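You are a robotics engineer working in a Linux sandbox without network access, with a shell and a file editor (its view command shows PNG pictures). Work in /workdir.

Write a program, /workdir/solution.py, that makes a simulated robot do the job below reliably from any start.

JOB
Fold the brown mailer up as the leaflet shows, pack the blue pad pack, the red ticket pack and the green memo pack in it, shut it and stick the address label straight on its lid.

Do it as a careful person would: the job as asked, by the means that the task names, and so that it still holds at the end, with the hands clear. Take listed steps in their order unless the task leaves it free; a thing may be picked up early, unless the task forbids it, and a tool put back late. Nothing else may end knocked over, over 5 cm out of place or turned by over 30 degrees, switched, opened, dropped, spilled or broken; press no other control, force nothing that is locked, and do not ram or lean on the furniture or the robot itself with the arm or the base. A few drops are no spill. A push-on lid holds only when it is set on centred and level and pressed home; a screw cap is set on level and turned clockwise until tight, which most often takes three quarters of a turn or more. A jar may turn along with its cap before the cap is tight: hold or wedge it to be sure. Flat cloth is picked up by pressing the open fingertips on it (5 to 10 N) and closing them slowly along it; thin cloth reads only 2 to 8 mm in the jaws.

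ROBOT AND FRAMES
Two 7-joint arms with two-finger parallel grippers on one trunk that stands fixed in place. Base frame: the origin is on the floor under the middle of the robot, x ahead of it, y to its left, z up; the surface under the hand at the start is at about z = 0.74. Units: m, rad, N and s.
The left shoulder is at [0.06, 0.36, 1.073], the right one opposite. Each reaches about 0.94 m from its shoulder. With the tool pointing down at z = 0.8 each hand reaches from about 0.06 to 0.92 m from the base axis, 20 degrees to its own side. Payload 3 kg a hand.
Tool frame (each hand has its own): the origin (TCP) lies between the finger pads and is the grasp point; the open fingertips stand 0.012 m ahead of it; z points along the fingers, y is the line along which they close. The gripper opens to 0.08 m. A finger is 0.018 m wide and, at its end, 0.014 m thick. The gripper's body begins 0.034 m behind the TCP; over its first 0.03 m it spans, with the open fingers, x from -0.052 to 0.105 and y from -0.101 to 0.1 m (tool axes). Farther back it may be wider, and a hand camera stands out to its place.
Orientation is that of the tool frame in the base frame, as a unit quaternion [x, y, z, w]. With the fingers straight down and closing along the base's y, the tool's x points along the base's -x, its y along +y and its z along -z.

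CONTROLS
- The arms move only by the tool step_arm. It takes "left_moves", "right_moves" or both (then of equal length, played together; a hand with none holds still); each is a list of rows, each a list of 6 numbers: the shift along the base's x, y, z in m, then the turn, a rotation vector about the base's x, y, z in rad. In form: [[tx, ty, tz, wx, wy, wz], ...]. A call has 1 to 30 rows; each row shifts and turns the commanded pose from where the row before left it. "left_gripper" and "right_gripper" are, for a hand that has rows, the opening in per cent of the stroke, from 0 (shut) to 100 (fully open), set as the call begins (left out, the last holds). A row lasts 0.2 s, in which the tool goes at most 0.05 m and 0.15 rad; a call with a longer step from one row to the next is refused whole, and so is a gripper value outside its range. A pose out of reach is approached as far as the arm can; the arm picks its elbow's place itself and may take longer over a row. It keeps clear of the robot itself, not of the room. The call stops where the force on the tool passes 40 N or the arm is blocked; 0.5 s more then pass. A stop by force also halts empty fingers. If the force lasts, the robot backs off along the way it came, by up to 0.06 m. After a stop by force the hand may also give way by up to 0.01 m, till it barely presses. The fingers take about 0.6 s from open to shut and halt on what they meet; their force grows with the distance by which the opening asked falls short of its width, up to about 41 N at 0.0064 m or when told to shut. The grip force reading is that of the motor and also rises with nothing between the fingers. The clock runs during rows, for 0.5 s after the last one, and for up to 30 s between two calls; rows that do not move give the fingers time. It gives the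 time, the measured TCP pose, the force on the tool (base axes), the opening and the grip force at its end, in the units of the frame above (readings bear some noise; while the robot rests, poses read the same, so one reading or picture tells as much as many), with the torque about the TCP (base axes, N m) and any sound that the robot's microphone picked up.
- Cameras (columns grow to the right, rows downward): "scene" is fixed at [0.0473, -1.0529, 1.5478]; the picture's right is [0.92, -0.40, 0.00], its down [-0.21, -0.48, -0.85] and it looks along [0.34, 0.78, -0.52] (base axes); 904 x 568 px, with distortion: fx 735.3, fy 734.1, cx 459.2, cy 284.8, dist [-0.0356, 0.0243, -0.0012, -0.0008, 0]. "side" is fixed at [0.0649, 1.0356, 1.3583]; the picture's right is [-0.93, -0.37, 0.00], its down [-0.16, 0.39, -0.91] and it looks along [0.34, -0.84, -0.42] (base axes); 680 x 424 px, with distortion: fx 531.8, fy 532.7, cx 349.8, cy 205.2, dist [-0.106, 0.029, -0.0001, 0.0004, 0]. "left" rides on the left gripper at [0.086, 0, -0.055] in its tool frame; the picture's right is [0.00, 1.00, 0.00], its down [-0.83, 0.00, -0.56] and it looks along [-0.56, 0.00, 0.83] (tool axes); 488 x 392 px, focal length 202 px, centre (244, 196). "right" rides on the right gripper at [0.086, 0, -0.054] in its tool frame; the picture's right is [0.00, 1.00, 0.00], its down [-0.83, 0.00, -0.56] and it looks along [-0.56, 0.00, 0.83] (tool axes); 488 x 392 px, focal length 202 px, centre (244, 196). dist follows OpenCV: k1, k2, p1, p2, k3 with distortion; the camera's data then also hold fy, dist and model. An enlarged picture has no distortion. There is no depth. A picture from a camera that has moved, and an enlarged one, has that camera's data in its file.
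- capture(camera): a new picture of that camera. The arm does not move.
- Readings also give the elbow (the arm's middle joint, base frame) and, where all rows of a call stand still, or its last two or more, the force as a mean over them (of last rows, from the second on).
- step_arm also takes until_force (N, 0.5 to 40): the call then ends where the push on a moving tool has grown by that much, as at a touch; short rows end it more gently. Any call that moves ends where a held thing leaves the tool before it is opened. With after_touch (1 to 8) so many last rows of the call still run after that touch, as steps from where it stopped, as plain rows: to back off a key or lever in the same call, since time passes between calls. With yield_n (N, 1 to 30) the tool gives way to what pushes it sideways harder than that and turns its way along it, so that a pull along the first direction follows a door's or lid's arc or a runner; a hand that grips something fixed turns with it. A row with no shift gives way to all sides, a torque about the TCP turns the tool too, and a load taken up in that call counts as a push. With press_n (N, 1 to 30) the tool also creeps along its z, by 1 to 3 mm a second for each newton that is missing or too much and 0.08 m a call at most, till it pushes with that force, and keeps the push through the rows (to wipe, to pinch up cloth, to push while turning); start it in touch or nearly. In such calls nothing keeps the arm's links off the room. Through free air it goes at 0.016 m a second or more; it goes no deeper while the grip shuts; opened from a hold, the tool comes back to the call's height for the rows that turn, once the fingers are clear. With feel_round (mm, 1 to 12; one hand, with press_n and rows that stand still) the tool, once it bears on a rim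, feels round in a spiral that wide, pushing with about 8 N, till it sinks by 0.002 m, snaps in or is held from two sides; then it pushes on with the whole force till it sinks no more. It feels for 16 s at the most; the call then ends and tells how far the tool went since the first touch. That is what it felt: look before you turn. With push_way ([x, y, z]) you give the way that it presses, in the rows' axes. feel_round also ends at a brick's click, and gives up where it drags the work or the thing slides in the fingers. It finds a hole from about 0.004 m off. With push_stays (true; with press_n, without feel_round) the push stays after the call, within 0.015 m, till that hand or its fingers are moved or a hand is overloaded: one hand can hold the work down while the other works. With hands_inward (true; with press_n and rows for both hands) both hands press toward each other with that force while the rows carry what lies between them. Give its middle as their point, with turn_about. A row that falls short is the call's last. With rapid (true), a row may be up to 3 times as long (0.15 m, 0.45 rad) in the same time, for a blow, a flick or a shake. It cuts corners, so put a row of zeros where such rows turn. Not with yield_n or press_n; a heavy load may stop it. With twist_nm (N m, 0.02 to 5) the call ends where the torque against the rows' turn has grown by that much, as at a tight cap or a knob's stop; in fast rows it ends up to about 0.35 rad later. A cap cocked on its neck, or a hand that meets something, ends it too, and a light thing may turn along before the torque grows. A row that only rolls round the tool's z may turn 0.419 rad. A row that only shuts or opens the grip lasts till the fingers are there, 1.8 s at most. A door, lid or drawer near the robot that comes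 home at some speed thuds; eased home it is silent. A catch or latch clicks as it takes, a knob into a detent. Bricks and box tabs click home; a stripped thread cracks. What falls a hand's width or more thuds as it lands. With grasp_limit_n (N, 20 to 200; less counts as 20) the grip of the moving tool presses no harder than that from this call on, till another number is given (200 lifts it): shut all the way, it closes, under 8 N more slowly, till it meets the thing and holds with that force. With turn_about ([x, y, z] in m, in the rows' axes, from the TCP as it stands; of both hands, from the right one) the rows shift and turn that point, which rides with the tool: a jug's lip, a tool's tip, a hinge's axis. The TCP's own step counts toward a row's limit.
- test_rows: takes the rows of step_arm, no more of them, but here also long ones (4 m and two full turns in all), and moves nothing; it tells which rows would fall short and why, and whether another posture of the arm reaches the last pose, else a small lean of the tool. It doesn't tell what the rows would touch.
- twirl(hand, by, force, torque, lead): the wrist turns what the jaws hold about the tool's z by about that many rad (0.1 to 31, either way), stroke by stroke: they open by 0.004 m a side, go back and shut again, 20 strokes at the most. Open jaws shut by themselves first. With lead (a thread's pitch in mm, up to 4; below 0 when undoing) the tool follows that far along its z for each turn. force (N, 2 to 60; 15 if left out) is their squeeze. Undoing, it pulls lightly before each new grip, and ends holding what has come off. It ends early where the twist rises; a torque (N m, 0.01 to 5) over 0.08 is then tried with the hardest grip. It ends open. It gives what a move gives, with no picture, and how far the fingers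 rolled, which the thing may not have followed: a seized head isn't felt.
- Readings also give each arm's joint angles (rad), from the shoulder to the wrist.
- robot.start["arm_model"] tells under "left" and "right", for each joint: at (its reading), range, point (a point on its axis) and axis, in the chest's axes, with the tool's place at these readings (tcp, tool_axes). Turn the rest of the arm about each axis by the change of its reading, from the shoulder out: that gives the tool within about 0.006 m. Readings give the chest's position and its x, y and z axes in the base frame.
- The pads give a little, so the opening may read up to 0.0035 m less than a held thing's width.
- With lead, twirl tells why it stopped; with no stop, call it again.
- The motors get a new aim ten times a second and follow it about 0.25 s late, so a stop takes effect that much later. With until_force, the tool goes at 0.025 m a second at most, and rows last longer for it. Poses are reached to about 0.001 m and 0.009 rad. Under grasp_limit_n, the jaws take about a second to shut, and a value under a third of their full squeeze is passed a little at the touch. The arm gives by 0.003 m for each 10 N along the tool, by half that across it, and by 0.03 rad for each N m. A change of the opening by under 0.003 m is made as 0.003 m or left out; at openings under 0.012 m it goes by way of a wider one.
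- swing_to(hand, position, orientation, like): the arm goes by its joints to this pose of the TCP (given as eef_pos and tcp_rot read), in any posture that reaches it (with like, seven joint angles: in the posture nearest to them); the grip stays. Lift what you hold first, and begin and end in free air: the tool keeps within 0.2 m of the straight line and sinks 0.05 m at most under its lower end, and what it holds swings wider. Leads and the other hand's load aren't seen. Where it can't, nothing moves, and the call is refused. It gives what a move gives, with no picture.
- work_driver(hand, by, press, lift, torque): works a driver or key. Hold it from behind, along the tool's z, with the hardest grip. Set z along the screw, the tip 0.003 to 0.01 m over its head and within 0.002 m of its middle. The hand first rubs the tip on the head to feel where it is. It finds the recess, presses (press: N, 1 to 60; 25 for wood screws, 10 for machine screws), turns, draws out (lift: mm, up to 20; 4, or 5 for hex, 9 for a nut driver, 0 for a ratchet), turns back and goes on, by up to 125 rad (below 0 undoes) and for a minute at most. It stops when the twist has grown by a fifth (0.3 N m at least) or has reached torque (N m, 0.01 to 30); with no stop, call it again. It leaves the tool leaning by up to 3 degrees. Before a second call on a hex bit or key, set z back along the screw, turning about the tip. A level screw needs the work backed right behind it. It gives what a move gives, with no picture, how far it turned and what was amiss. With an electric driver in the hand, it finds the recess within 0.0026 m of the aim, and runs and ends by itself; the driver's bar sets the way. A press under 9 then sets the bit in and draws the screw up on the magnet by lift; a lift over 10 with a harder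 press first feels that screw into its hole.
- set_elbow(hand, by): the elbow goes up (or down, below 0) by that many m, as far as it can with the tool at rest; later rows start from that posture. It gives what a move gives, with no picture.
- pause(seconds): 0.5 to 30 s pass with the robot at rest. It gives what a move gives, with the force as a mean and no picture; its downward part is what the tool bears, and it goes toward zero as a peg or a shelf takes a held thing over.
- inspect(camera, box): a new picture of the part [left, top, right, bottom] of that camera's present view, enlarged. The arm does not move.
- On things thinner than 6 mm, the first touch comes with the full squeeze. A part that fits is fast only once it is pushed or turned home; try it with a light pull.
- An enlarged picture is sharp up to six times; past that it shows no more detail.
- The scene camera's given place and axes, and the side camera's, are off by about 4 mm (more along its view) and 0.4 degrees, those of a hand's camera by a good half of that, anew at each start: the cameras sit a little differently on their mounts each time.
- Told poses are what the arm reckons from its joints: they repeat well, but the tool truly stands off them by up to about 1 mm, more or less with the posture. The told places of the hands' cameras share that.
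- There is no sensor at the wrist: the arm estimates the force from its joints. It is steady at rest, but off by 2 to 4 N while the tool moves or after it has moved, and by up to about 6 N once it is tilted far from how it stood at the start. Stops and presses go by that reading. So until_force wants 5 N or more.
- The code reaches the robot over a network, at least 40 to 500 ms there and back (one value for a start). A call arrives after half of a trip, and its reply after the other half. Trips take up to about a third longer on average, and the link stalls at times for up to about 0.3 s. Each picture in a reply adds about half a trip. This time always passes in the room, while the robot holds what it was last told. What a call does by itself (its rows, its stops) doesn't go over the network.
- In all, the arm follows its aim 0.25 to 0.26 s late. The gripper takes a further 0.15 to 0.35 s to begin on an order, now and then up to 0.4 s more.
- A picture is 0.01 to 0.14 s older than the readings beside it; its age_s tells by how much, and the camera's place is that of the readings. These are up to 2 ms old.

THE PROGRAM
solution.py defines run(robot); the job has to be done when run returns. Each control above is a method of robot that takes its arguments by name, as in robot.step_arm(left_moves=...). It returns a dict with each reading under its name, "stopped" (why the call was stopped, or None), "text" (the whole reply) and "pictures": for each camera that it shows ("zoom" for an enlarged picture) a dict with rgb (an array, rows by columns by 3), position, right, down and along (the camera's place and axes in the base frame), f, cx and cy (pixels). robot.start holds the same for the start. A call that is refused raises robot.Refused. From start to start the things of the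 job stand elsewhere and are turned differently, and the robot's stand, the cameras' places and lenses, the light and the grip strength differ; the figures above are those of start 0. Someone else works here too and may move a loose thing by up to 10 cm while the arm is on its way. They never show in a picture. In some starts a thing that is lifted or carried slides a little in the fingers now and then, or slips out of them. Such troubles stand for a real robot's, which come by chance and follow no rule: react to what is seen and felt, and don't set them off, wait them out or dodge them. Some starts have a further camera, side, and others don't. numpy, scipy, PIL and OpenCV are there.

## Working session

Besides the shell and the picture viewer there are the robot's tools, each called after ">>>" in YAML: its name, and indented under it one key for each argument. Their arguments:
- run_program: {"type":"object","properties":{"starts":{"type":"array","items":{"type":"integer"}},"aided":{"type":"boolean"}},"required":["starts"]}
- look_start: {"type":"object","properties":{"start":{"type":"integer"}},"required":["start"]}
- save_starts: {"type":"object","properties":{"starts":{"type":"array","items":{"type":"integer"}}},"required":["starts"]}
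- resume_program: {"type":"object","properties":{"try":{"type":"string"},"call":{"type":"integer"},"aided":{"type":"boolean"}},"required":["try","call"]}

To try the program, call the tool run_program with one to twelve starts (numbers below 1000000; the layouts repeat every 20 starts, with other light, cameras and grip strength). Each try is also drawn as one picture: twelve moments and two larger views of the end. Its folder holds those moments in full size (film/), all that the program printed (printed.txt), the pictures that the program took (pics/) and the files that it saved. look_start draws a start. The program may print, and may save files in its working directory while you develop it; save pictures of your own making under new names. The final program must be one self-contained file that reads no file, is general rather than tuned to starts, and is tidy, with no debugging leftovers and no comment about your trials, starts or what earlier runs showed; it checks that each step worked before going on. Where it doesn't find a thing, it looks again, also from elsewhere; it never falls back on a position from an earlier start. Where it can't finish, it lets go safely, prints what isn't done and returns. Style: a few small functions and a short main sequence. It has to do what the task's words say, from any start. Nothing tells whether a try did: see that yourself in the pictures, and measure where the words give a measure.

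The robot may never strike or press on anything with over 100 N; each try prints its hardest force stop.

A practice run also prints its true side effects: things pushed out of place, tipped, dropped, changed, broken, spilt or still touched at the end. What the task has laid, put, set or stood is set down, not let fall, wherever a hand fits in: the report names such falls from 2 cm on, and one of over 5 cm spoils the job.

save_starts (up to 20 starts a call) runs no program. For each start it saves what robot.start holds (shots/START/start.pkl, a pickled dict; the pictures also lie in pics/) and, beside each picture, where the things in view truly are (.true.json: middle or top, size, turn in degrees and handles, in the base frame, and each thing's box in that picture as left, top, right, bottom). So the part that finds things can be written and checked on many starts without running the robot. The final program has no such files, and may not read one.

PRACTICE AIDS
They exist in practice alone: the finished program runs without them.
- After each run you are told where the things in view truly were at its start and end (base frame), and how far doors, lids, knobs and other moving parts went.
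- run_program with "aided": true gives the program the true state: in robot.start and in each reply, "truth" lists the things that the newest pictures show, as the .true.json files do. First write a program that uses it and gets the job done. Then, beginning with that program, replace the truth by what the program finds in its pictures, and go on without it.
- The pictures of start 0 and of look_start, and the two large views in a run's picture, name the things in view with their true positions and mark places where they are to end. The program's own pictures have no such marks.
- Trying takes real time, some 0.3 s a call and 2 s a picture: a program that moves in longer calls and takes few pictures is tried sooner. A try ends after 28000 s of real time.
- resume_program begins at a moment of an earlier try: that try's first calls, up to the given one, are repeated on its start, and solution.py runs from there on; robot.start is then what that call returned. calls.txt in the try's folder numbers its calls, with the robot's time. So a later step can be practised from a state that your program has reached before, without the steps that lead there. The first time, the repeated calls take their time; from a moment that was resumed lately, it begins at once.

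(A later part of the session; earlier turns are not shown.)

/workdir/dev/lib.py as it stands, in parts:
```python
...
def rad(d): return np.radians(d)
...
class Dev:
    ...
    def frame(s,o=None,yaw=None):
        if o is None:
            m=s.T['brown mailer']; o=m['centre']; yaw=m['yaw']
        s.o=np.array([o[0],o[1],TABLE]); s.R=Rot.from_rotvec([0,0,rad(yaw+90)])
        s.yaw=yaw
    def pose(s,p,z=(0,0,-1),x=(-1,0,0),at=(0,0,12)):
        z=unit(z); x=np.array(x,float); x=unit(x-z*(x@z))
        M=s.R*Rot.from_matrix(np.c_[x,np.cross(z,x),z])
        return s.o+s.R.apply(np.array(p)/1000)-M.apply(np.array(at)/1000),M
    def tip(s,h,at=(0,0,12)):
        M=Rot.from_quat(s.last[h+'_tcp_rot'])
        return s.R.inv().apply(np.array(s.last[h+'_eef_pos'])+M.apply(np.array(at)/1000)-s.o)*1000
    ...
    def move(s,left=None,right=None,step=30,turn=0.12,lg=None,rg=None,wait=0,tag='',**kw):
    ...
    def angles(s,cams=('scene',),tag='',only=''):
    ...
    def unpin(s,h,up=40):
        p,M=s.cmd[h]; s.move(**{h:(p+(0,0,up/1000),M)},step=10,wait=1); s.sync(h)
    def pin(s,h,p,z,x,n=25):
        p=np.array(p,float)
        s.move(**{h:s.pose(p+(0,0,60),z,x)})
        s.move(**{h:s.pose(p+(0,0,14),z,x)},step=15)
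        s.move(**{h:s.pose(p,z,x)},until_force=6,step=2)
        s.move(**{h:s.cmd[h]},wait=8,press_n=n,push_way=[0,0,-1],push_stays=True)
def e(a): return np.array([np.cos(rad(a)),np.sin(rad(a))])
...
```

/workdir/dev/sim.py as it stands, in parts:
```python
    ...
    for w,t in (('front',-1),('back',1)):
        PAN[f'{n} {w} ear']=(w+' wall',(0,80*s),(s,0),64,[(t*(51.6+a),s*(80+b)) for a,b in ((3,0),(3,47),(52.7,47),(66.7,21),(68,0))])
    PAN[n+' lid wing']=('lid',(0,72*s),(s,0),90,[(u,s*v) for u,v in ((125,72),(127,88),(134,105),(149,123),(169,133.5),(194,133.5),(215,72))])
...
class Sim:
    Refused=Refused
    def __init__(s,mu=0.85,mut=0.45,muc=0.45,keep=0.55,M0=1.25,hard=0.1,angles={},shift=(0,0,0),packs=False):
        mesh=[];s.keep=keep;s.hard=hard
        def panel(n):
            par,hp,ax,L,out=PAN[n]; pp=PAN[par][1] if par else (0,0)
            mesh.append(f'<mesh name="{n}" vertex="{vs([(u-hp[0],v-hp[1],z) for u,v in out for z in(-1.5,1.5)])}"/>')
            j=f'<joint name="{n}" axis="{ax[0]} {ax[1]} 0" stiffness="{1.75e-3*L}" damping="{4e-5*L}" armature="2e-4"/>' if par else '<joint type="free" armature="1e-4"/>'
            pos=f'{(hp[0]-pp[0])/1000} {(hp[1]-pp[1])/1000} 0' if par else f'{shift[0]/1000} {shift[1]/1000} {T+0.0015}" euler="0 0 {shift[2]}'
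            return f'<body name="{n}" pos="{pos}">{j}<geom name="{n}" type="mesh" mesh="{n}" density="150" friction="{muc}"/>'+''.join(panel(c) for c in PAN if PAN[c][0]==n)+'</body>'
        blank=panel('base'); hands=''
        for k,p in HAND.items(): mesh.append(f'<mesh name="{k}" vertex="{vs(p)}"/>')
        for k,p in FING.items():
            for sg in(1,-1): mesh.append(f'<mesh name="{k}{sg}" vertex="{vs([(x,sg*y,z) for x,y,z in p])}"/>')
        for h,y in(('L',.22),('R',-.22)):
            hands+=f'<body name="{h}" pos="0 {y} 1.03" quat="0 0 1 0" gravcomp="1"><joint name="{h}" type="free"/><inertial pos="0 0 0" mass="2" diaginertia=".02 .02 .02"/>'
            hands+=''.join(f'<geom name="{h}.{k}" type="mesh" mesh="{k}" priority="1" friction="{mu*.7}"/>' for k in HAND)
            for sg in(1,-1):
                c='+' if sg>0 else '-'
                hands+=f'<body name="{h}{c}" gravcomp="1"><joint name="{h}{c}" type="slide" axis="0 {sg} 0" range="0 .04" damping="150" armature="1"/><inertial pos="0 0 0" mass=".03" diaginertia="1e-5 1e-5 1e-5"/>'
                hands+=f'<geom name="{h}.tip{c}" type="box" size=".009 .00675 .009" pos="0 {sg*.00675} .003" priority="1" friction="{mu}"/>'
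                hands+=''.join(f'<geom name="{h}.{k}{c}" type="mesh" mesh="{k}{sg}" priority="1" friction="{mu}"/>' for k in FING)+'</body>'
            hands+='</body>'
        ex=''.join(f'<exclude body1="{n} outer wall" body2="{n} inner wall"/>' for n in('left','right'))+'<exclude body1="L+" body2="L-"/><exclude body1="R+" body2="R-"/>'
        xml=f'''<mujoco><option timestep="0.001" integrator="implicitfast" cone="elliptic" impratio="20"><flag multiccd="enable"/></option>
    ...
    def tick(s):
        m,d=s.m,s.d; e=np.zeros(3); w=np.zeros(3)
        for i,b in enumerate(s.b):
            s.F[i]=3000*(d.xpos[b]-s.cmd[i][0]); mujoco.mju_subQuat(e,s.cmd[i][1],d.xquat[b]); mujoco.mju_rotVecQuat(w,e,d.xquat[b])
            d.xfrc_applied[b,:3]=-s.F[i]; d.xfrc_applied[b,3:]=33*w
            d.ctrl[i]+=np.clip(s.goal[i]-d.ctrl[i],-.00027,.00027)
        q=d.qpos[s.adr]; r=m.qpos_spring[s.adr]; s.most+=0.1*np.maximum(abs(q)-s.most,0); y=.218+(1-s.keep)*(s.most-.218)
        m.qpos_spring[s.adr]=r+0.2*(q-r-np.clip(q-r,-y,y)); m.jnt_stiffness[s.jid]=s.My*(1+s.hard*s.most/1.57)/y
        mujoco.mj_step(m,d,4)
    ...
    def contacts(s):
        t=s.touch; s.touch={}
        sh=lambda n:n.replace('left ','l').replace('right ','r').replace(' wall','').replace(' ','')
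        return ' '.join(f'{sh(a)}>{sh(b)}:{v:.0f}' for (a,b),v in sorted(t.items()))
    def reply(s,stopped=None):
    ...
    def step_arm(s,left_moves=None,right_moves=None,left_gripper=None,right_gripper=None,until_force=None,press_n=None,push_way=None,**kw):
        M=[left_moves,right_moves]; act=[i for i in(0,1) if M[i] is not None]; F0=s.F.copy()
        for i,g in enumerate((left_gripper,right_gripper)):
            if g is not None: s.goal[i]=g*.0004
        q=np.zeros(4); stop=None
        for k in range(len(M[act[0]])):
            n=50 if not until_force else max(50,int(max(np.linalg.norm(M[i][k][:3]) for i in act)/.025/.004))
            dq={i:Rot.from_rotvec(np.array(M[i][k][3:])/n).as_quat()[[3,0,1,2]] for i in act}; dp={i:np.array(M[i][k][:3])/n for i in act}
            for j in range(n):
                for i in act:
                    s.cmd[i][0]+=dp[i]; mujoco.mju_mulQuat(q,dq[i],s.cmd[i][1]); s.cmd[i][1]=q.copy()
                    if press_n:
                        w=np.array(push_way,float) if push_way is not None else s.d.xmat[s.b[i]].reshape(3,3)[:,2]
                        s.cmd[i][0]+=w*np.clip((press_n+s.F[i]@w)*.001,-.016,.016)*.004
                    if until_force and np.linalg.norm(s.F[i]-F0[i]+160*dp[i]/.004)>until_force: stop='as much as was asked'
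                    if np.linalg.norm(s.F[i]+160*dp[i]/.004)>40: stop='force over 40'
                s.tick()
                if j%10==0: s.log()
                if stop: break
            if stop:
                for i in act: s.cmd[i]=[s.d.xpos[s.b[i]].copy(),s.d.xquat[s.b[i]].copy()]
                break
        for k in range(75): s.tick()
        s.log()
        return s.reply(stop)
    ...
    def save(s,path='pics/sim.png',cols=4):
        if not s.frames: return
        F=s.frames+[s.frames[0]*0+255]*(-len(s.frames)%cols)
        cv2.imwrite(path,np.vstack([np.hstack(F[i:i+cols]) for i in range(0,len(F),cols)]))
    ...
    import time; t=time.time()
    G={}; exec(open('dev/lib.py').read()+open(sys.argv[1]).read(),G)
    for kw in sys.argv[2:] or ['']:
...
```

```bash
cd /workdir
python - <<'EOF'
s=open('/workdir/dev/sim.py').read()
s=s.replace("s.My*(1+s.hard*s.most/1.57)/y","s.My*(1+0.2*np.exp(-(s.most-.218)/.3)+s.hard*s.most/1.57)/y").replace("hard=0.1,","hard=0.0,")
s=s.replace('damping="{4e-5*L}" armature="2e-4"/>','damping="{4e-5*L}" armature="2e-4" range="-100 154.5"/>')
s=s.replace("if np.linalg.norm(s.F[i]+160*dp[i]/.004)>40","if np.linalg.norm(s.F[i]+160*s.d.cvel[s.b[i]][3:])>45")
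s=s.replace("""        ex=''.join(f'<exclude body1="{n} outer wall" body2="{n} inner wall"/>' for n in('left','right'))+""","        ex=")
open('/workdir/dev/sim.py','w').write(s)
EOF
cat > dev/steps.py <<'EOF'
U,V,H=np.eye(3)
SIDE={'left':1,'right':-1}
OTHER={'left':'right','right':'left'}
def lean(out,deg):
    "finger direction whose top leans along out"
    return -H*np.cos(rad(deg))-out*np.sin(rad(deg))
def here(d,h,at=(0,0,12)): return d.tip(h,at)
def edge_lift(d,h,out,across,crease,length,top,stalk):
    """stalk=+1: camera outward"""
    at=(-9*stalk,0,12)
    def F(r,z,tilt): return d.pose(out*r+across+H*z,lean(out,-tilt),out*stalk,at)
    edge=crease+length
    d.move(**{h:[F(edge+9,70,2)]},**{h[0]+'g':0})
    d.move(**{h:F(edge+9,5,2)},step=12)
    d.move(**{h:F(edge+9,-4,2)},step=1,until_force=5)
    z0=here(d,h,at)[2]+0.4
    d.move(**{h:[F(edge+9,z0+0.5,2),F(edge+6,z0+0.3,2)]},step=3)
    d.move(**{h:F(edge-8,z0,2)},step=2,until_force=5)
    r0=here(d,h,at)@out
    print('  lift z0 %.1f edge err %.1f'%(z0,r0-edge))
    def arc(b,pre=4):
        c=np.array([r0-length,z0+1.3])+(length-pre)*e(b)+1.3*e(b-90)
        return F(*c,b+2)
    d.move(**{h:[arc(0,3)]+[arc(b) for b in range(2,top+1,2)]},step=5,wait=1)
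    d.angles(tag='lifted')
    d.move(**{h:[arc(b) for b in range(top-4,top//2-5,-4)]+[arc(top//2-5,-10),F(edge+10,70,0)]},step=12)
def pin_base(d,h):
    s=SIDE[h]; d.move(**{h:d.pose((0,s*62,120),lean(s*V,25),s*V)},**{h[0]+'g':70})
    d.pin(h,(0,s*62,0),lean(s*V,25),s*V,28)
def pin_side(d,h):
    s=SIDE[h]; d.move(**{h:d.pose((0,s*175,80),lean(s*V,20),s*V)},**{h[0]+'g':70})
    d.pin(h,(0,s*175,0),lean(s*V,20),s*V,25)
def back_wall(d,h):
    s=SIDE[h]
    def F(B,lid,t,along,tilt,z=12):
        c=np.array([51.6,1.5])+70.9*e(B)+99.9*e(B+lid)+along*e(B+lid+t)+1.5*e(B+lid+t-90)
        return d.pose((c[0],s*15,c[1]),lean(U,tilt),-U,(9,0,z))
    d.move(**{h:[F(0,0,19,75,0,-40),F(0,0,19,71,0,0)]},step=12)
    path=[F(0,0,19,63,0,0),F(0,0,30,63,0,0)]+[F(B,5,32,63,0,0) for B in range(5,55,8)]
    d.move(**{h:path},step=12); d.angles(tag='back 53')
    for Bs in ((60,70,80,90),(100,110,120),(130,134),(138,)):
        d.move(**{h:[F(B,9,28,50,0) for B in Bs]},step=12); d.angles(tag=f'back {Bs[-1]}')
    d.move(**{h:d.cmd[h]},wait=25)
    d.move(**{h:[F(B,5,22,50,0) for B in (120,100,80)]+[F(70,0,19,90,0)]},step=25); d.angles(tag='back off')
def front_wall(d,h):
    s=SIDE[h]
    def F(b,r,tilt,z=12):
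        c=np.array([51.6,1.5])+r*e(b)+1.5*e(b-90)
        return d.pose((-c[0],s*15,c[1]),lean(-U,tilt),-U,(-9,0,z))
    d.move(**{h:[F(14,85,15,-80),F(14,80,15,2)]},step=15)
    d.move(**{h:[F(b,68.5,15,2) for b in range(14,76,6)]},step=8); d.angles(tag='front 74')
    for bs in ((85,95,105),(115,125,135),(141,),(147,)):
        d.move(**{h:[F(b,58,15) for b in bs]},step=6,wait=1,tag='' if d.sim else 'x'); d.angles(tag=f'front {bs[-1]}')
    d.move(**{h:d.cmd[h]},wait=25)
    d.move(**{h:[F(b,58,15) for b in (130,110,90,70)]+[F(60,70,15),F(70,130,15)]},step=20); d.angles(tag='front off')
def ear(d,h,end,side,tilt):
    """end=-1 front, +1 back"""
    def F(g,z=34,r=34,wall=76):
        c=np.array([end*(51.6+z/np.tan(rad(wall))),side*80,z])
        along=side*V*np.cos(rad(g))-end*U*np.sin(rad(g)); back=end*U*np.cos(rad(g))+side*V*np.sin(rad(g))
        reach=1.5+9*abs(back[0])+13.5*abs(back[1])
        return d.pose(c+along*r+back*reach,lean(-U,tilt),-U)
    return F
EOF
cat > dev/e1.py <<'EOF'
def run(robot):
    d=Dev(robot); d.frame()
    d.view=dict(centre=(60,0,90),views=((90,0),),scale=0.5)
    d.move(left=d.pose((0,200,200),x=V),right=d.pose((-20,-250,200),x=-V),lg=70,rg=0)
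    pin_base(d,'left')
    edge_lift(d,'right',-V,-27*U,157.6,72.4,50,1)
    d.move(right=d.pose((-130,-100,120)))
    edge_lift(d,'right',-U,-40*V,51.6,70.8,38,1)
    d.move(right=d.pose((100,-100,120)))
    edge_lift(d,'right',U,-30*V,222.4,64.1,44,-1)
    d.unpin('left'); pin_side(d,'left')
    back_wall(d,'right')
    d.move(right=d.pose((150,-40,300))); d.move(right=d.pose((-130,-40,300)))
    front_wall(d,'right')
EOF
sed -i "s#open('dev/lib.py').read()+open(sys.argv\[1\]).read()#open('dev/lib.py').read()+open('dev/steps.py').read()+open(sys.argv[1]).read()#" dev/sim.py
sed -i "s/        return ' '.join(f'{sh(a)}>{sh(b)}:{v:.0f}' for (a,b),v in sorted(t.items()))/        m={}\n        for (a,b),v in t.items(): k=sh(a).rstrip('+-')+'>'+sh(b); m[k]=max(m.get(k,0),v)\n        return ' '.join(f'{k}:{v:.0f}' for k,v in sorted(m.items()) if 'table>' not in k)/" dev/sim.py
python dev/sim.py dev/e1.py
```

```text
== 
  lift z0 0.4 edge err 0.1
 lifted @-0,0,1,0d t0 rinner=43 rtop=8 | L.tip>base:16 R.tip>rinner:6 R.tip>table:3
  lift z0 0.4 edge err 0.1
 lifted @1,0,1,0d t0 front=12 rinner=17 | L.box>R.body:11 L.tip>base:26 R.tip>front:9 R.tip>rinner:5 R.tip>table:3
  lift z0 0.4 edge err 1.4
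 lifted @-1,1,1,0d t0 front=12 rinner=17 tuck=41 | L.box>R.body:6 L.tip>base:25 R.tip>table:3 R.tip>tuckflap:8
  STOPPED force over 40
 back 53 @-2,1,2,-0d t0 back=49 front=12 lid=10 rinner=17 tuck=30 | L.tip>base:15 L.tip>linner:19 R.tip>table:25 R.tip>tuckflap:3
 back 90 @-2,1,2,-0d t0 back=90 front=12 lid=9 rinner=17 tuck=25 | L.tip>linner:19 R.tip>tuckflap:3
 back 120 @-2,1,1,-0d t0 back=121 front=12 lid=8 rinner=17 tuck=24 | L.tip>linner:19 R.tip>tuckflap:3
 back 134 @-2,0,1,-0d t0 back=128 front=12 lid=18 rinner=17 tuck=28 | L.tip>linner:19 R.tip>tuckflap:2 base>lbackear:14 base>rbackear:14 lbackear>louter:5 rbackear>router:5
 back 138 @-2,0,2,-0d t0 back=127 front=12 lid=23 rinner=17 tuck=28 | L.tip>linner:18 R.tip>tuckflap:2 base>lbackear:9 base>rbackear:9 lbackear>louter:3 rbackear>router:3
 back off @-2,0,2,-0d t0 back=60 front=12 lid=6 rinner=17 tuck=16 | L.tip>linner:19 R.tip>tuckflap:2 base>lbackear:7 base>rbackear:7 lbackear>louter:3 rbackear>router:3Traceback (most recent call last):
  File "/workdir/dev/sim.py", line 159, in <module>
    sim=Sim(**{**G.get('SIM',{}),**eval(f'dict({kw})')}); print('==',kw); G['run'](sim); sim.save()
                                                                          ~~~~~~~~^^^^^
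  File "<string>", line 182, in run
  File "<string>", line 155, in front_wall
  File "<string>", line 46, in move
AssertionError: ('body low', 'right', '', np.float64(-0.036890720196131044))
```

View /workdir/pics/sim.png

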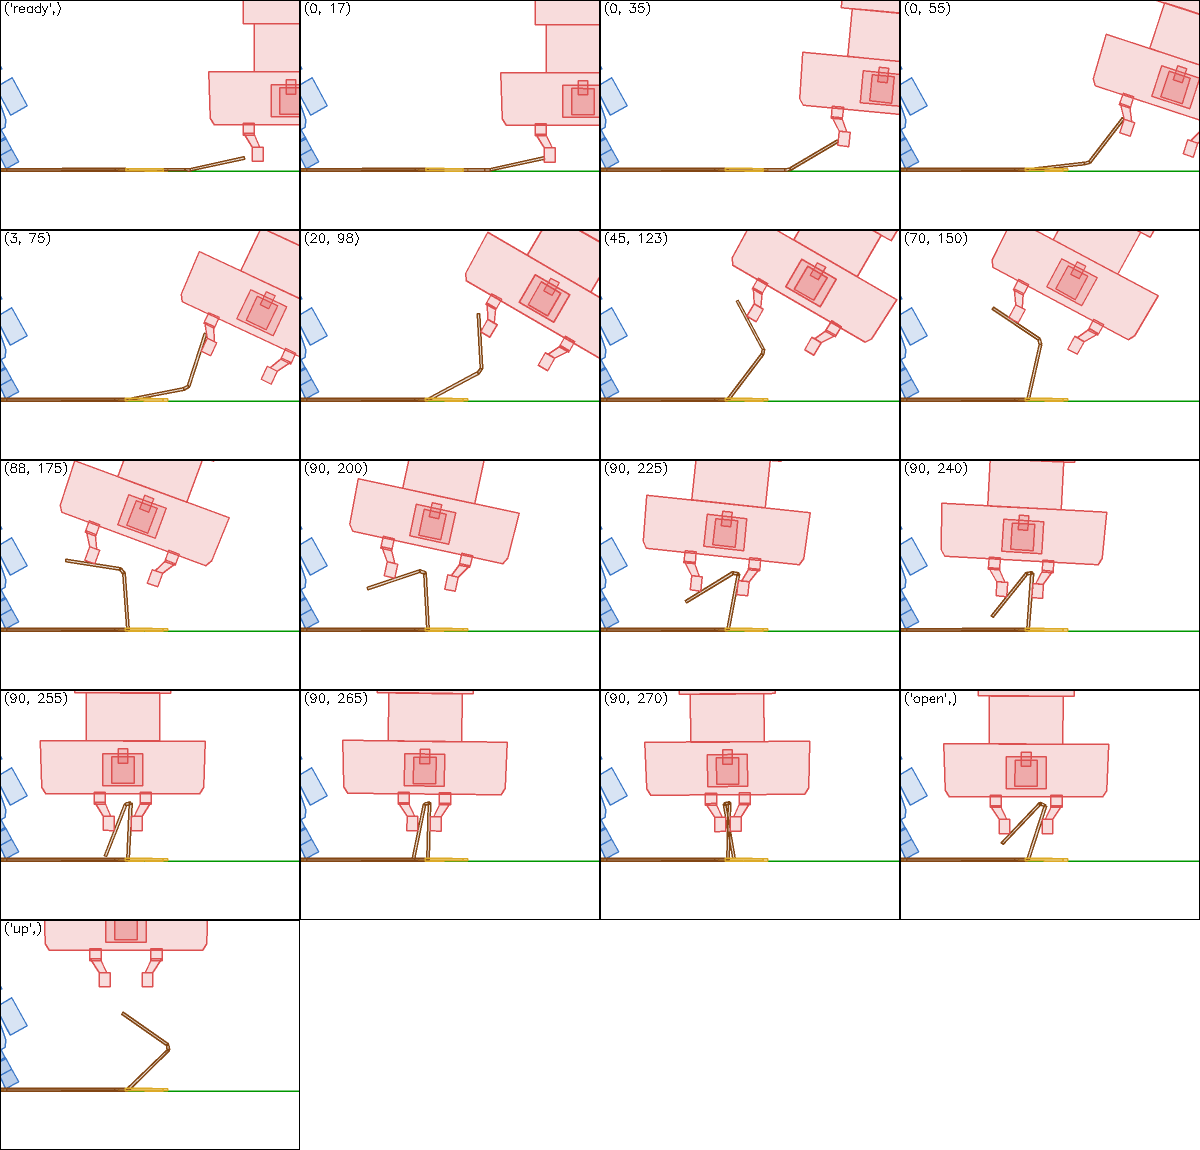

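```bash
cd /workdir && python - <<'EOF'
s=open('/workdir/dev/steps.py').read()
s=s.replace("F(0,0,19,75,0,-40),F(0,0,19,71,0,0)","F(0,0,19,75,0,70),F(0,0,19,71,0,0)").replace("F(14,85,15,-80),F(14,80,15,2)","F(14,85,15,120),F(14,80,15,2)")
s=s.replace("((60,70,80,90),(100,110,120),(130,134),(138,))","((60,70,80,90),(100,110,120),(130,134))")
s=s.replace("d.pose((0,s*62,120),lean(s*V,25),s*V)","d.pose((0,s*70,120),lean(s*V,26),s*V)").replace("(0,s*62,0),lean(s*V,25)","(0,s*70,0),lean(s*V,26)")
a=s.index("def ear(")
s=s[:a]+'''def ear(d,h,end,side,tilt):
    """end=-1 front, +1 back"""
    def F(g,wall,z=33,r=33):
        c=np.array([end*(51.6+z/np.tan(rad(wall))),side*80,z])
        along=side*V*np.cos(rad(g))-end*U*np.sin(rad(g)); back=end*U*np.cos(rad(g))+side*V*np.sin(rad(g))
        reach=1.5+9*abs(back[0])+13.5*abs(back[1])
        return d.pose(c+along*r+back*reach,lean(-U,tilt),-U)
    return F
def front_ear(d,h,side):
    F=ear(d,h,-1,side,0)
    d.move(**{h:[F(-20,70,100),F(-20,70)]},step=20)
    for gs,wall in (((0,20,40,60),80),((80,100,120),70),((135,150),60),((158,),54)):
        d.move(**{h:[F(g,wall) for g in gs]},step=8,wait=1); d.angles(tag=f'fe {gs[-1]}')
    d.move(**{h:d.cmd[h]},wait=25)
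    d.move(**{h:[F(130,70),F(100,75),F(70,75),F(55,75),F(55,75,110)]},step=20); d.angles(tag='fe off')
'''
open('/workdir/dev/steps.py','w').write(s)
s=open('/workdir/dev/sim.py').read()
s=s.replace("((3,0),(3,47),","((3.6,0),(3.6,47),")
s=s.replace("print('==',kw); G['run'](sim); sim.save()","print('==',kw)\n        try: G['run'](sim)\n        finally: sim.save()")
open('/workdir/dev/sim.py','w').write(s)
EOF
cat > dev/e1.py <<'EOF'
SIM=dict(angles={'front wall':13,'back wall':70,'tuck flap':18,'inner wall':17})
def run(robot):
    d=Dev(robot); d.frame()
    d.view=dict(centre=(0,0,60),views=((40,35),),scale=0.7)
    d.move(left=d.pose((0,200,200),x=V),right=d.pose((-120,-100,200)),lg=70,rg=0)
    pin_side(d,'left')
    front_wall(d,'right')
    front_ear(d,'right',-1)
EOF
python dev/sim.py dev/e1.py
```

```text
== 
 front 74 @8,1,4,3d t1 back=67 front=66 linner=6 ltop=-4 rinner=17 tuck=18 | L.tip>linner:20 R.tip>front:7
 front 105 @12,2,2,4d t0 back=67 front=92 linner=5 ltop=-5 rinner=17 tuck=18 | L.tip>linner:19 R.tip>front:5
 front 135 @13,2,1,4d t0 back=67 front=122 linner=4 ltop=-5 rinner=17 tuck=18 | L.tip>linner:19 R.tip>front:7
 front 141 @14,2,2,4d t0 back=67 front=129 linner=4 ltop=-5 rinner=17 tuck=18 | L.tip>linner:18 R.tip>front:5
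 front 147 @14,2,1,4d t0 back=67 front=135 linner=4 ltop=-5 rinner=17 tuck=18 | L.tip>linner:19 R.tip>front:6 base>lfrontear:6 base>rfrontear:6 lfrontear>louter:2 rfrontear>router:3
 front off @18,3,3,6d t1 back=67 front=67 linner=6 ltop=-4 rinner=17 tuck=18 | L.tip>linner:19 R.shank>front:2 R.tip>front:6 base>lfrontear:5 base>rfrontear:5 lfrontear>louter:2 rfrontear>router:2
 fe 60 @18,3,2,5d t0 back=67 front=88 linner=4 ltop=-5 rinner=17 tuck=18 | L.tip>linner:19 R.mount>rfrontear:8 R.shank>rfrontear:3
 fe 120 @24,12,2,7d t0 back=67 front=93 linner=5 ltop=-4 rfe=6 rinner=17 tuck=18 | L.tip>linner:26 R.mount>front:34 R.mount>rfrontear:14 R.shank>rfrontear:7 R.tip>front:5 R.tip>rfrontear:23
 fe 150 @25,12,3,7d t0 back=67 front=83 linner=5 ltop=-4 rfe=6 rinner=17 tuck=18 | L.tip>linner:18 R.mount>front:2 R.tip>front:2
 fe 158 @25,12,3,8d t0 back=67 front=76 linner=6 ltop=-4 rfe=6 rinner=17 tuck=18 | L.tip>linner:18 R.mount>front:1
 fe off @27,11,3,8d t1 back=67 front=67 linner=6 ltop=-4 rfe=6 rinner=17 tuck=18 | L.tip>linner:18 R.mount>front:4
took 6
```

```bash
cd /workdir; ls; cat dev/lib.py; cat dev/steps.py; cat dev/e1.py
```

```text
dev
pics
runs
shots
solution.py
start0
import numpy as np, json, pickle
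from scipy.spatial.transform import Rotation as Rot, Slerp
np.set_printoptions(precision=1,suppress=True,linewidth=200)
TABLE=0.74
def unit(v):
    v=np.array(v,float); return v/np.linalg.norm(v)
def rad(d): return np.radians(d)
BODY=np.array([(x,y,z) for x,y,z in [(sx*a,sy*b,c) for sx in(-1,1) for sy in(-1,1) for a,b,c in((14,96,-34),(20,102,-42),(30,104,-105))]]
  +[(-52,y,z) for y in(-25,25) for z in(-44,-84)]+[(x,y,z) for y in(-15,15) for x,z in((90,-47),(106,-66))])/1000
def lowest(p,M): return (p+M.apply(BODY))[:,2].min()-TABLE
class Dev:
    def __init__(s,robot):
        s.r=robot; s.sim=type(robot).__name__=='Sim'; s.view={}; s.free=False; s.cams={}; s.last=robot.start; s.T={}; s.cmd={}
        s.take(robot.start)
        if 'left_eef_pos' not in robot.start or robot.start['time_s']>0:
            s.take(robot.pause(seconds=0.5)); s.take(robot.capture(camera='scene'))
        for h in ('left','right'): s.sync(h)
    def sync(s,h): s.cmd[h]=(np.array(s.last[h+'_eef_pos']),Rot.from_quat(s.last[h+'_tcp_rot']))
    def take(s,r):
        if 'left_eef_pos' in r: s.last=r
        s.cams.update(r.get('pictures') or {})
        s.fresh={t['name']:t for t in r.get('truth') or []}
        s.T.update(s.fresh)
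        return r
    def frame(s,o=None,yaw=None):
        if o is None:
            m=s.T['brown mailer']; o=m['centre']; yaw=m['yaw']
        s.o=np.array([o[0],o[1],TABLE]); s.R=Rot.from_rotvec([0,0,rad(yaw+90)])
        s.yaw=yaw
    def pose(s,p,z=(0,0,-1),x=(-1,0,0),at=(0,0,12)):
        z=unit(z); x=np.array(x,float); x=unit(x-z*(x@z))
        M=s.R*Rot.from_matrix(np.c_[x,np.cross(z,x),z])
        return s.o+s.R.apply(np.array(p)/1000)-M.apply(np.array(at)/1000),M
    def tip(s,h,at=(0,0,12)):
        M=Rot.from_quat(s.last[h+'_tcp_rot'])
        return s.R.inv().apply(np.array(s.last[h+'_eef_pos'])+M.apply(np.array(at)/1000)-s.o)*1000
    def force(s,h): return s.R.inv().apply(s.last[h+'_force'])
    def move(s,left=None,right=None,step=30,turn=0.12,lg=None,rg=None,wait=0,tag='',**kw):
        ways={h:(w if isinstance(w,list) else [w]) for h,w in (('left',left),('right',right)) if w is not None}
        n=max(len(w) for w in ways.values())
        rows={h:[] for h in ways}
        for i in range(n):
            d={}
            for h,w in ways.items():
                p,M=w[min(i,len(w)-1)]; p0,M0=s.cmd[h]
                assert lowest(p,M)>0.004 or s.free,('body low',h,tag,lowest(p,M))
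                d[h]=np.r_[p-p0,(M*M0.inv()).as_rotvec()]; s.cmd[h]=(p,M)
            k=int(max(max(np.linalg.norm(x[:3])*1000/step,np.linalg.norm(x[3:])/turn) for x in d.values()))+1
            for h in ways: rows[h]+=[list(d[h]/k)]*k
        for h in ways: rows[h]+=[[0]*6]*wait
        N=len(next(iter(rows.values())))
        for i in range(0,N,30):
            a={h+'_moves':rows[h][i:i+30] for h in ways}
            if lg is not None and i==0: a['left_gripper']=lg
            if rg is not None and i==0: a['right_gripper']=rg
            r=s.take(s.r.step_arm(**a,**kw))
            if 'out of reach' in r['text']:
                print('  SHORT',[l for l in r['text'].split('\n') if 'out of reach' in l])
                for h in ways: s.sync(h)
                break
            if r['stopped']:
                'as much as was asked' in r['stopped'] or print('  STOPPED',r['stopped'][:120])
                for h in ways: s.sync(h)
                break
        if tag: s.show(tag,ways)
        return r
    def show(s,tag,hands=('left','right')):
        out=f"[{s.last['time_s']:.1f}] {tag}:"
        for h in hands:
            e=s.R.inv().apply(np.array(s.last[h+'_eef_pos'])-s.cmd[h][0])*1000
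            a=np.degrees((Rot.from_quat(s.last[h+'_tcp_rot'])*s.cmd[h][1].inv()).magnitude())
            out+=f" {h[0].upper()} tip{s.tip(h)} err{e} {a:.1f}d F{s.force(h)} w{s.last[h+'_gripper_width']*1000:.1f}"
        print(out)
        for l in s.last['text'].split('\n'):
            if not l.startswith(('time_s','left_','right_','chest','left joints','right joints','stops so far','stopped in','left hand out','right hand out')): print('     ',l)
    def angles(s,cams=('scene',),tag='',only=''):
        F={}
        for c in cams:
            s.take(s.r.capture(camera=c)); F.update(s.fresh)
        m=F.get('brown mailer')
        o=''
        if m:
            q=s.R.inv().apply(np.array(m['centre'])-s.o)*1000
            o=f"@{q[0]:.0f},{q[1]:.0f},{q[2]:.0f},{m['yaw']-s.yaw:.0f}d t{m['tilt']}"
        sh=lambda n:n[13:].replace('left ','l').replace('right ','r').replace(' wall','').replace('wall ','').replace('lid wing','wing').replace(' flap','').replace('front ear','fe').replace('back ear','be')
        A=' '.join(f"{sh(n)}={t['now']:.0f}" for n,t in sorted(F.items()) if 'now' in t and abs(t['now'])>2.5 and (not only or sh(n) in only.split()))
        print(f' {tag}',o,A,'|',s.r.contacts() if s.sim else '')
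        if s.sim and s.view: s.r.snap(tag,**s.view)
    def zoom(s,cam,p,half=90):
        if s.sim: return
        c=s.cams.get(cam) or s.r.capture(camera=cam)['pictures'][cam]
        q=s.o+s.R.apply(np.array(p)/1000)-c['position']
        u=c['cx']+c['f']*(q@c['right'])/(q@c['along']);v=c['cy']+c['f']*(q@c['down'])/(q@c['along'])
        H,W=c['rgb'].shape[:2]
        s.take(s.r.inspect(camera=cam,box=[int(max(0,u-half)),int(max(0,v-half*.63)),int(min(W,u+half)),int(min(H,v+half*.63))]))
    def unpin(s,h,up=40):
        p,M=s.cmd[h]; s.move(**{h:(p+(0,0,up/1000),M)},step=10,wait=1); s.sync(h)
    def pin(s,h,p,z,x,n=25):
        p=np.array(p,float)
        s.move(**{h:s.pose(p+(0,0,60),z,x)})
        s.move(**{h:s.pose(p+(0,0,14),z,x)},step=15)
        s.move(**{h:s.pose(p,z,x)},until_force=6,step=2)
        s.move(**{h:s.cmd[h]},wait=8,press_n=n,push_way=[0,0,-1],push_stays=True)
def e(a): return np.array([np.cos(rad(a)),np.sin(rad(a))])
def pt(a,b,s,off=1.5): return np.array([83.2,1.5])+71.1*e(a)+6.7*e((a+b)/2)+s*e(b)+off*e(b-90)
U,V,H=np.eye(3)
SIDE={'left':1,'right':-1}
OTHER={'left':'right','right':'left'}
def lean(out,deg):
    "finger direction whose top leans along out"
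    return -H*np.cos(rad(deg))-out*np.sin(rad(deg))
def here(d,h,at=(0,0,12)): return d.tip(h,at)
def edge_lift(d,h,out,across,crease,length,top,stalk):
    """stalk=+1: camera outward"""
    at=(-9*stalk,0,12)
    def F(r,z,tilt): return d.pose(out*r+across+H*z,lean(out,-tilt),out*stalk,at)
    edge=crease+length
    d.move(**{h:[F(edge+9,70,2)]},**{h[0]+'g':0})
    d.move(**{h:F(edge+9,5,2)},step=12)
    d.move(**{h:F(edge+9,-4,2)},step=1,until_force=5)
    z0=here(d,h,at)[2]+0.4
    d.move(**{h:[F(edge+9,z0+0.5,2),F(edge+6,z0+0.3,2)]},step=3)
    d.move(**{h:F(edge-8,z0,2)},step=2,until_force=5)
    r0=here(d,h,at)@out
    print('  lift z0 %.1f edge err %.1f'%(z0,r0-edge))
    def arc(b,pre=4):
        c=np.array([r0-length,z0+1.3])+(length-pre)*e(b)+1.3*e(b-90)
        return F(*c,b+2)
    d.move(**{h:[arc(0,3)]+[arc(b) for b in range(2,top+1,2)]},step=5,wait=1)
    d.angles(tag='lifted')
    d.move(**{h:[arc(b) for b in range(top-4,top//2-5,-4)]+[arc(top//2-5,-10),F(edge+10,70,0)]},step=12)
def pin_base(d,h):
    s=SIDE[h]; d.move(**{h:d.pose((0,s*70,120),lean(s*V,26),s*V)},**{h[0]+'g':70})
    d.pin(h,(0,s*70,0),lean(s*V,26),s*V,28)
def pin_side(d,h):
    s=SIDE[h]; d.move(**{h:d.pose((0,s*175,80),lean(s*V,20),s*V)},**{h[0]+'g':70})
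    d.pin(h,(0,s*175,0),lean(s*V,20),s*V,25)
def back_wall(d,h):
    s=SIDE[h]
    def F(B,lid,t,along,tilt,z=12):
        c=np.array([51.6,1.5])+70.9*e(B)+99.9*e(B+lid)+along*e(B+lid+t)+1.5*e(B+lid+t-90)
        return d.pose((c[0],s*15,c[1]),lean(U,tilt),-U,(9,0,z))
    d.move(**{h:[F(0,0,19,75,0,70),F(0,0,19,71,0,0)]},step=12)
    path=[F(0,0,19,63,0,0),F(0,0,30,63,0,0)]+[F(B,5,32,63,0,0) for B in range(5,55,8)]
    d.move(**{h:path},step=12); d.angles(tag='back 53')
    for Bs in ((60,70,80,90),(100,110,120),(130,134)):
        d.move(**{h:[F(B,9,28,50,0) for B in Bs]},step=12); d.angles(tag=f'back {Bs[-1]}')
    d.move(**{h:d.cmd[h]},wait=25)
    d.move(**{h:[F(B,5,22,50,0) for B in (120,100,80)]+[F(70,0,19,90,0)]},step=25); d.angles(tag='back off')
def front_wall(d,h):
    s=SIDE[h]
    def F(b,r,tilt,z=12):
        c=np.array([51.6,1.5])+r*e(b)+1.5*e(b-90)
        return d.pose((-c[0],s*15,c[1]),lean(-U,tilt),-U,(-9,0,z))
    d.move(**{h:[F(14,85,15,120),F(14,80,15,2)]},step=15)
    d.move(**{h:[F(b,68.5,15,2) for b in range(14,76,6)]},step=8); d.angles(tag='front 74')
    for bs in ((85,95,105),(115,125,135),(141,),(147,)):
        d.move(**{h:[F(b,58,15) for b in bs]},step=6,wait=1,tag='' if d.sim else 'x'); d.angles(tag=f'front {bs[-1]}')
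    d.move(**{h:d.cmd[h]},wait=25)
    d.move(**{h:[F(b,58,15) for b in (130,110,90,70)]+[F(60,70,15),F(70,130,15)]},step=20); d.angles(tag='front off')
def ear(d,h,end,side,tilt):
    """end=-1 front, +1 back"""
    def F(g,wall,z=33,r=33):
        c=np.array([end*(51.6+z/np.tan(rad(wall))),side*80,z])
        along=side*V*np.cos(rad(g))-end*U*np.sin(rad(g)); back=end*U*np.cos(rad(g))+side*V*np.sin(rad(g))
        reach=1.5+9*abs(back[0])+13.5*abs(back[1])
        return d.pose(c+along*r+back*reach,lean(-U,tilt),-U)
    return F
def front_ear(d,h,side):
    F=ear(d,h,-1,side,0)
    d.move(**{h:[F(-20,70,100),F(-20,70)]},step=20)
    for gs,wall in (((0,20,40,60),80),((80,100,120),70),((135,150),60),((158,),54)):
        d.move(**{h:[F(g,wall) for g in gs]},step=8,wait=1); d.angles(tag=f'fe {gs[-1]}')
    d.move(**{h:d.cmd[h]},wait=25)
    d.move(**{h:[F(130,70),F(100,75),F(70,75),F(55,75),F(55,75,110)]},step=20); d.angles(tag='fe off')
SIM=dict(angles={'front wall':13,'back wall':70,'tuck flap':18,'inner wall':17})
def run(robot):
    d=Dev(robot); d.frame()
    d.view=dict(centre=(0,0,60),views=((40,35),),scale=0.7)
    d.move(left=d.pose((0,200,200),x=V),right=d.pose((-120,-100,200)),lg=70,rg=0)
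    pin_side(d,'left')
    front_wall(d,'right')
    front_ear(d,'right',-1)
```

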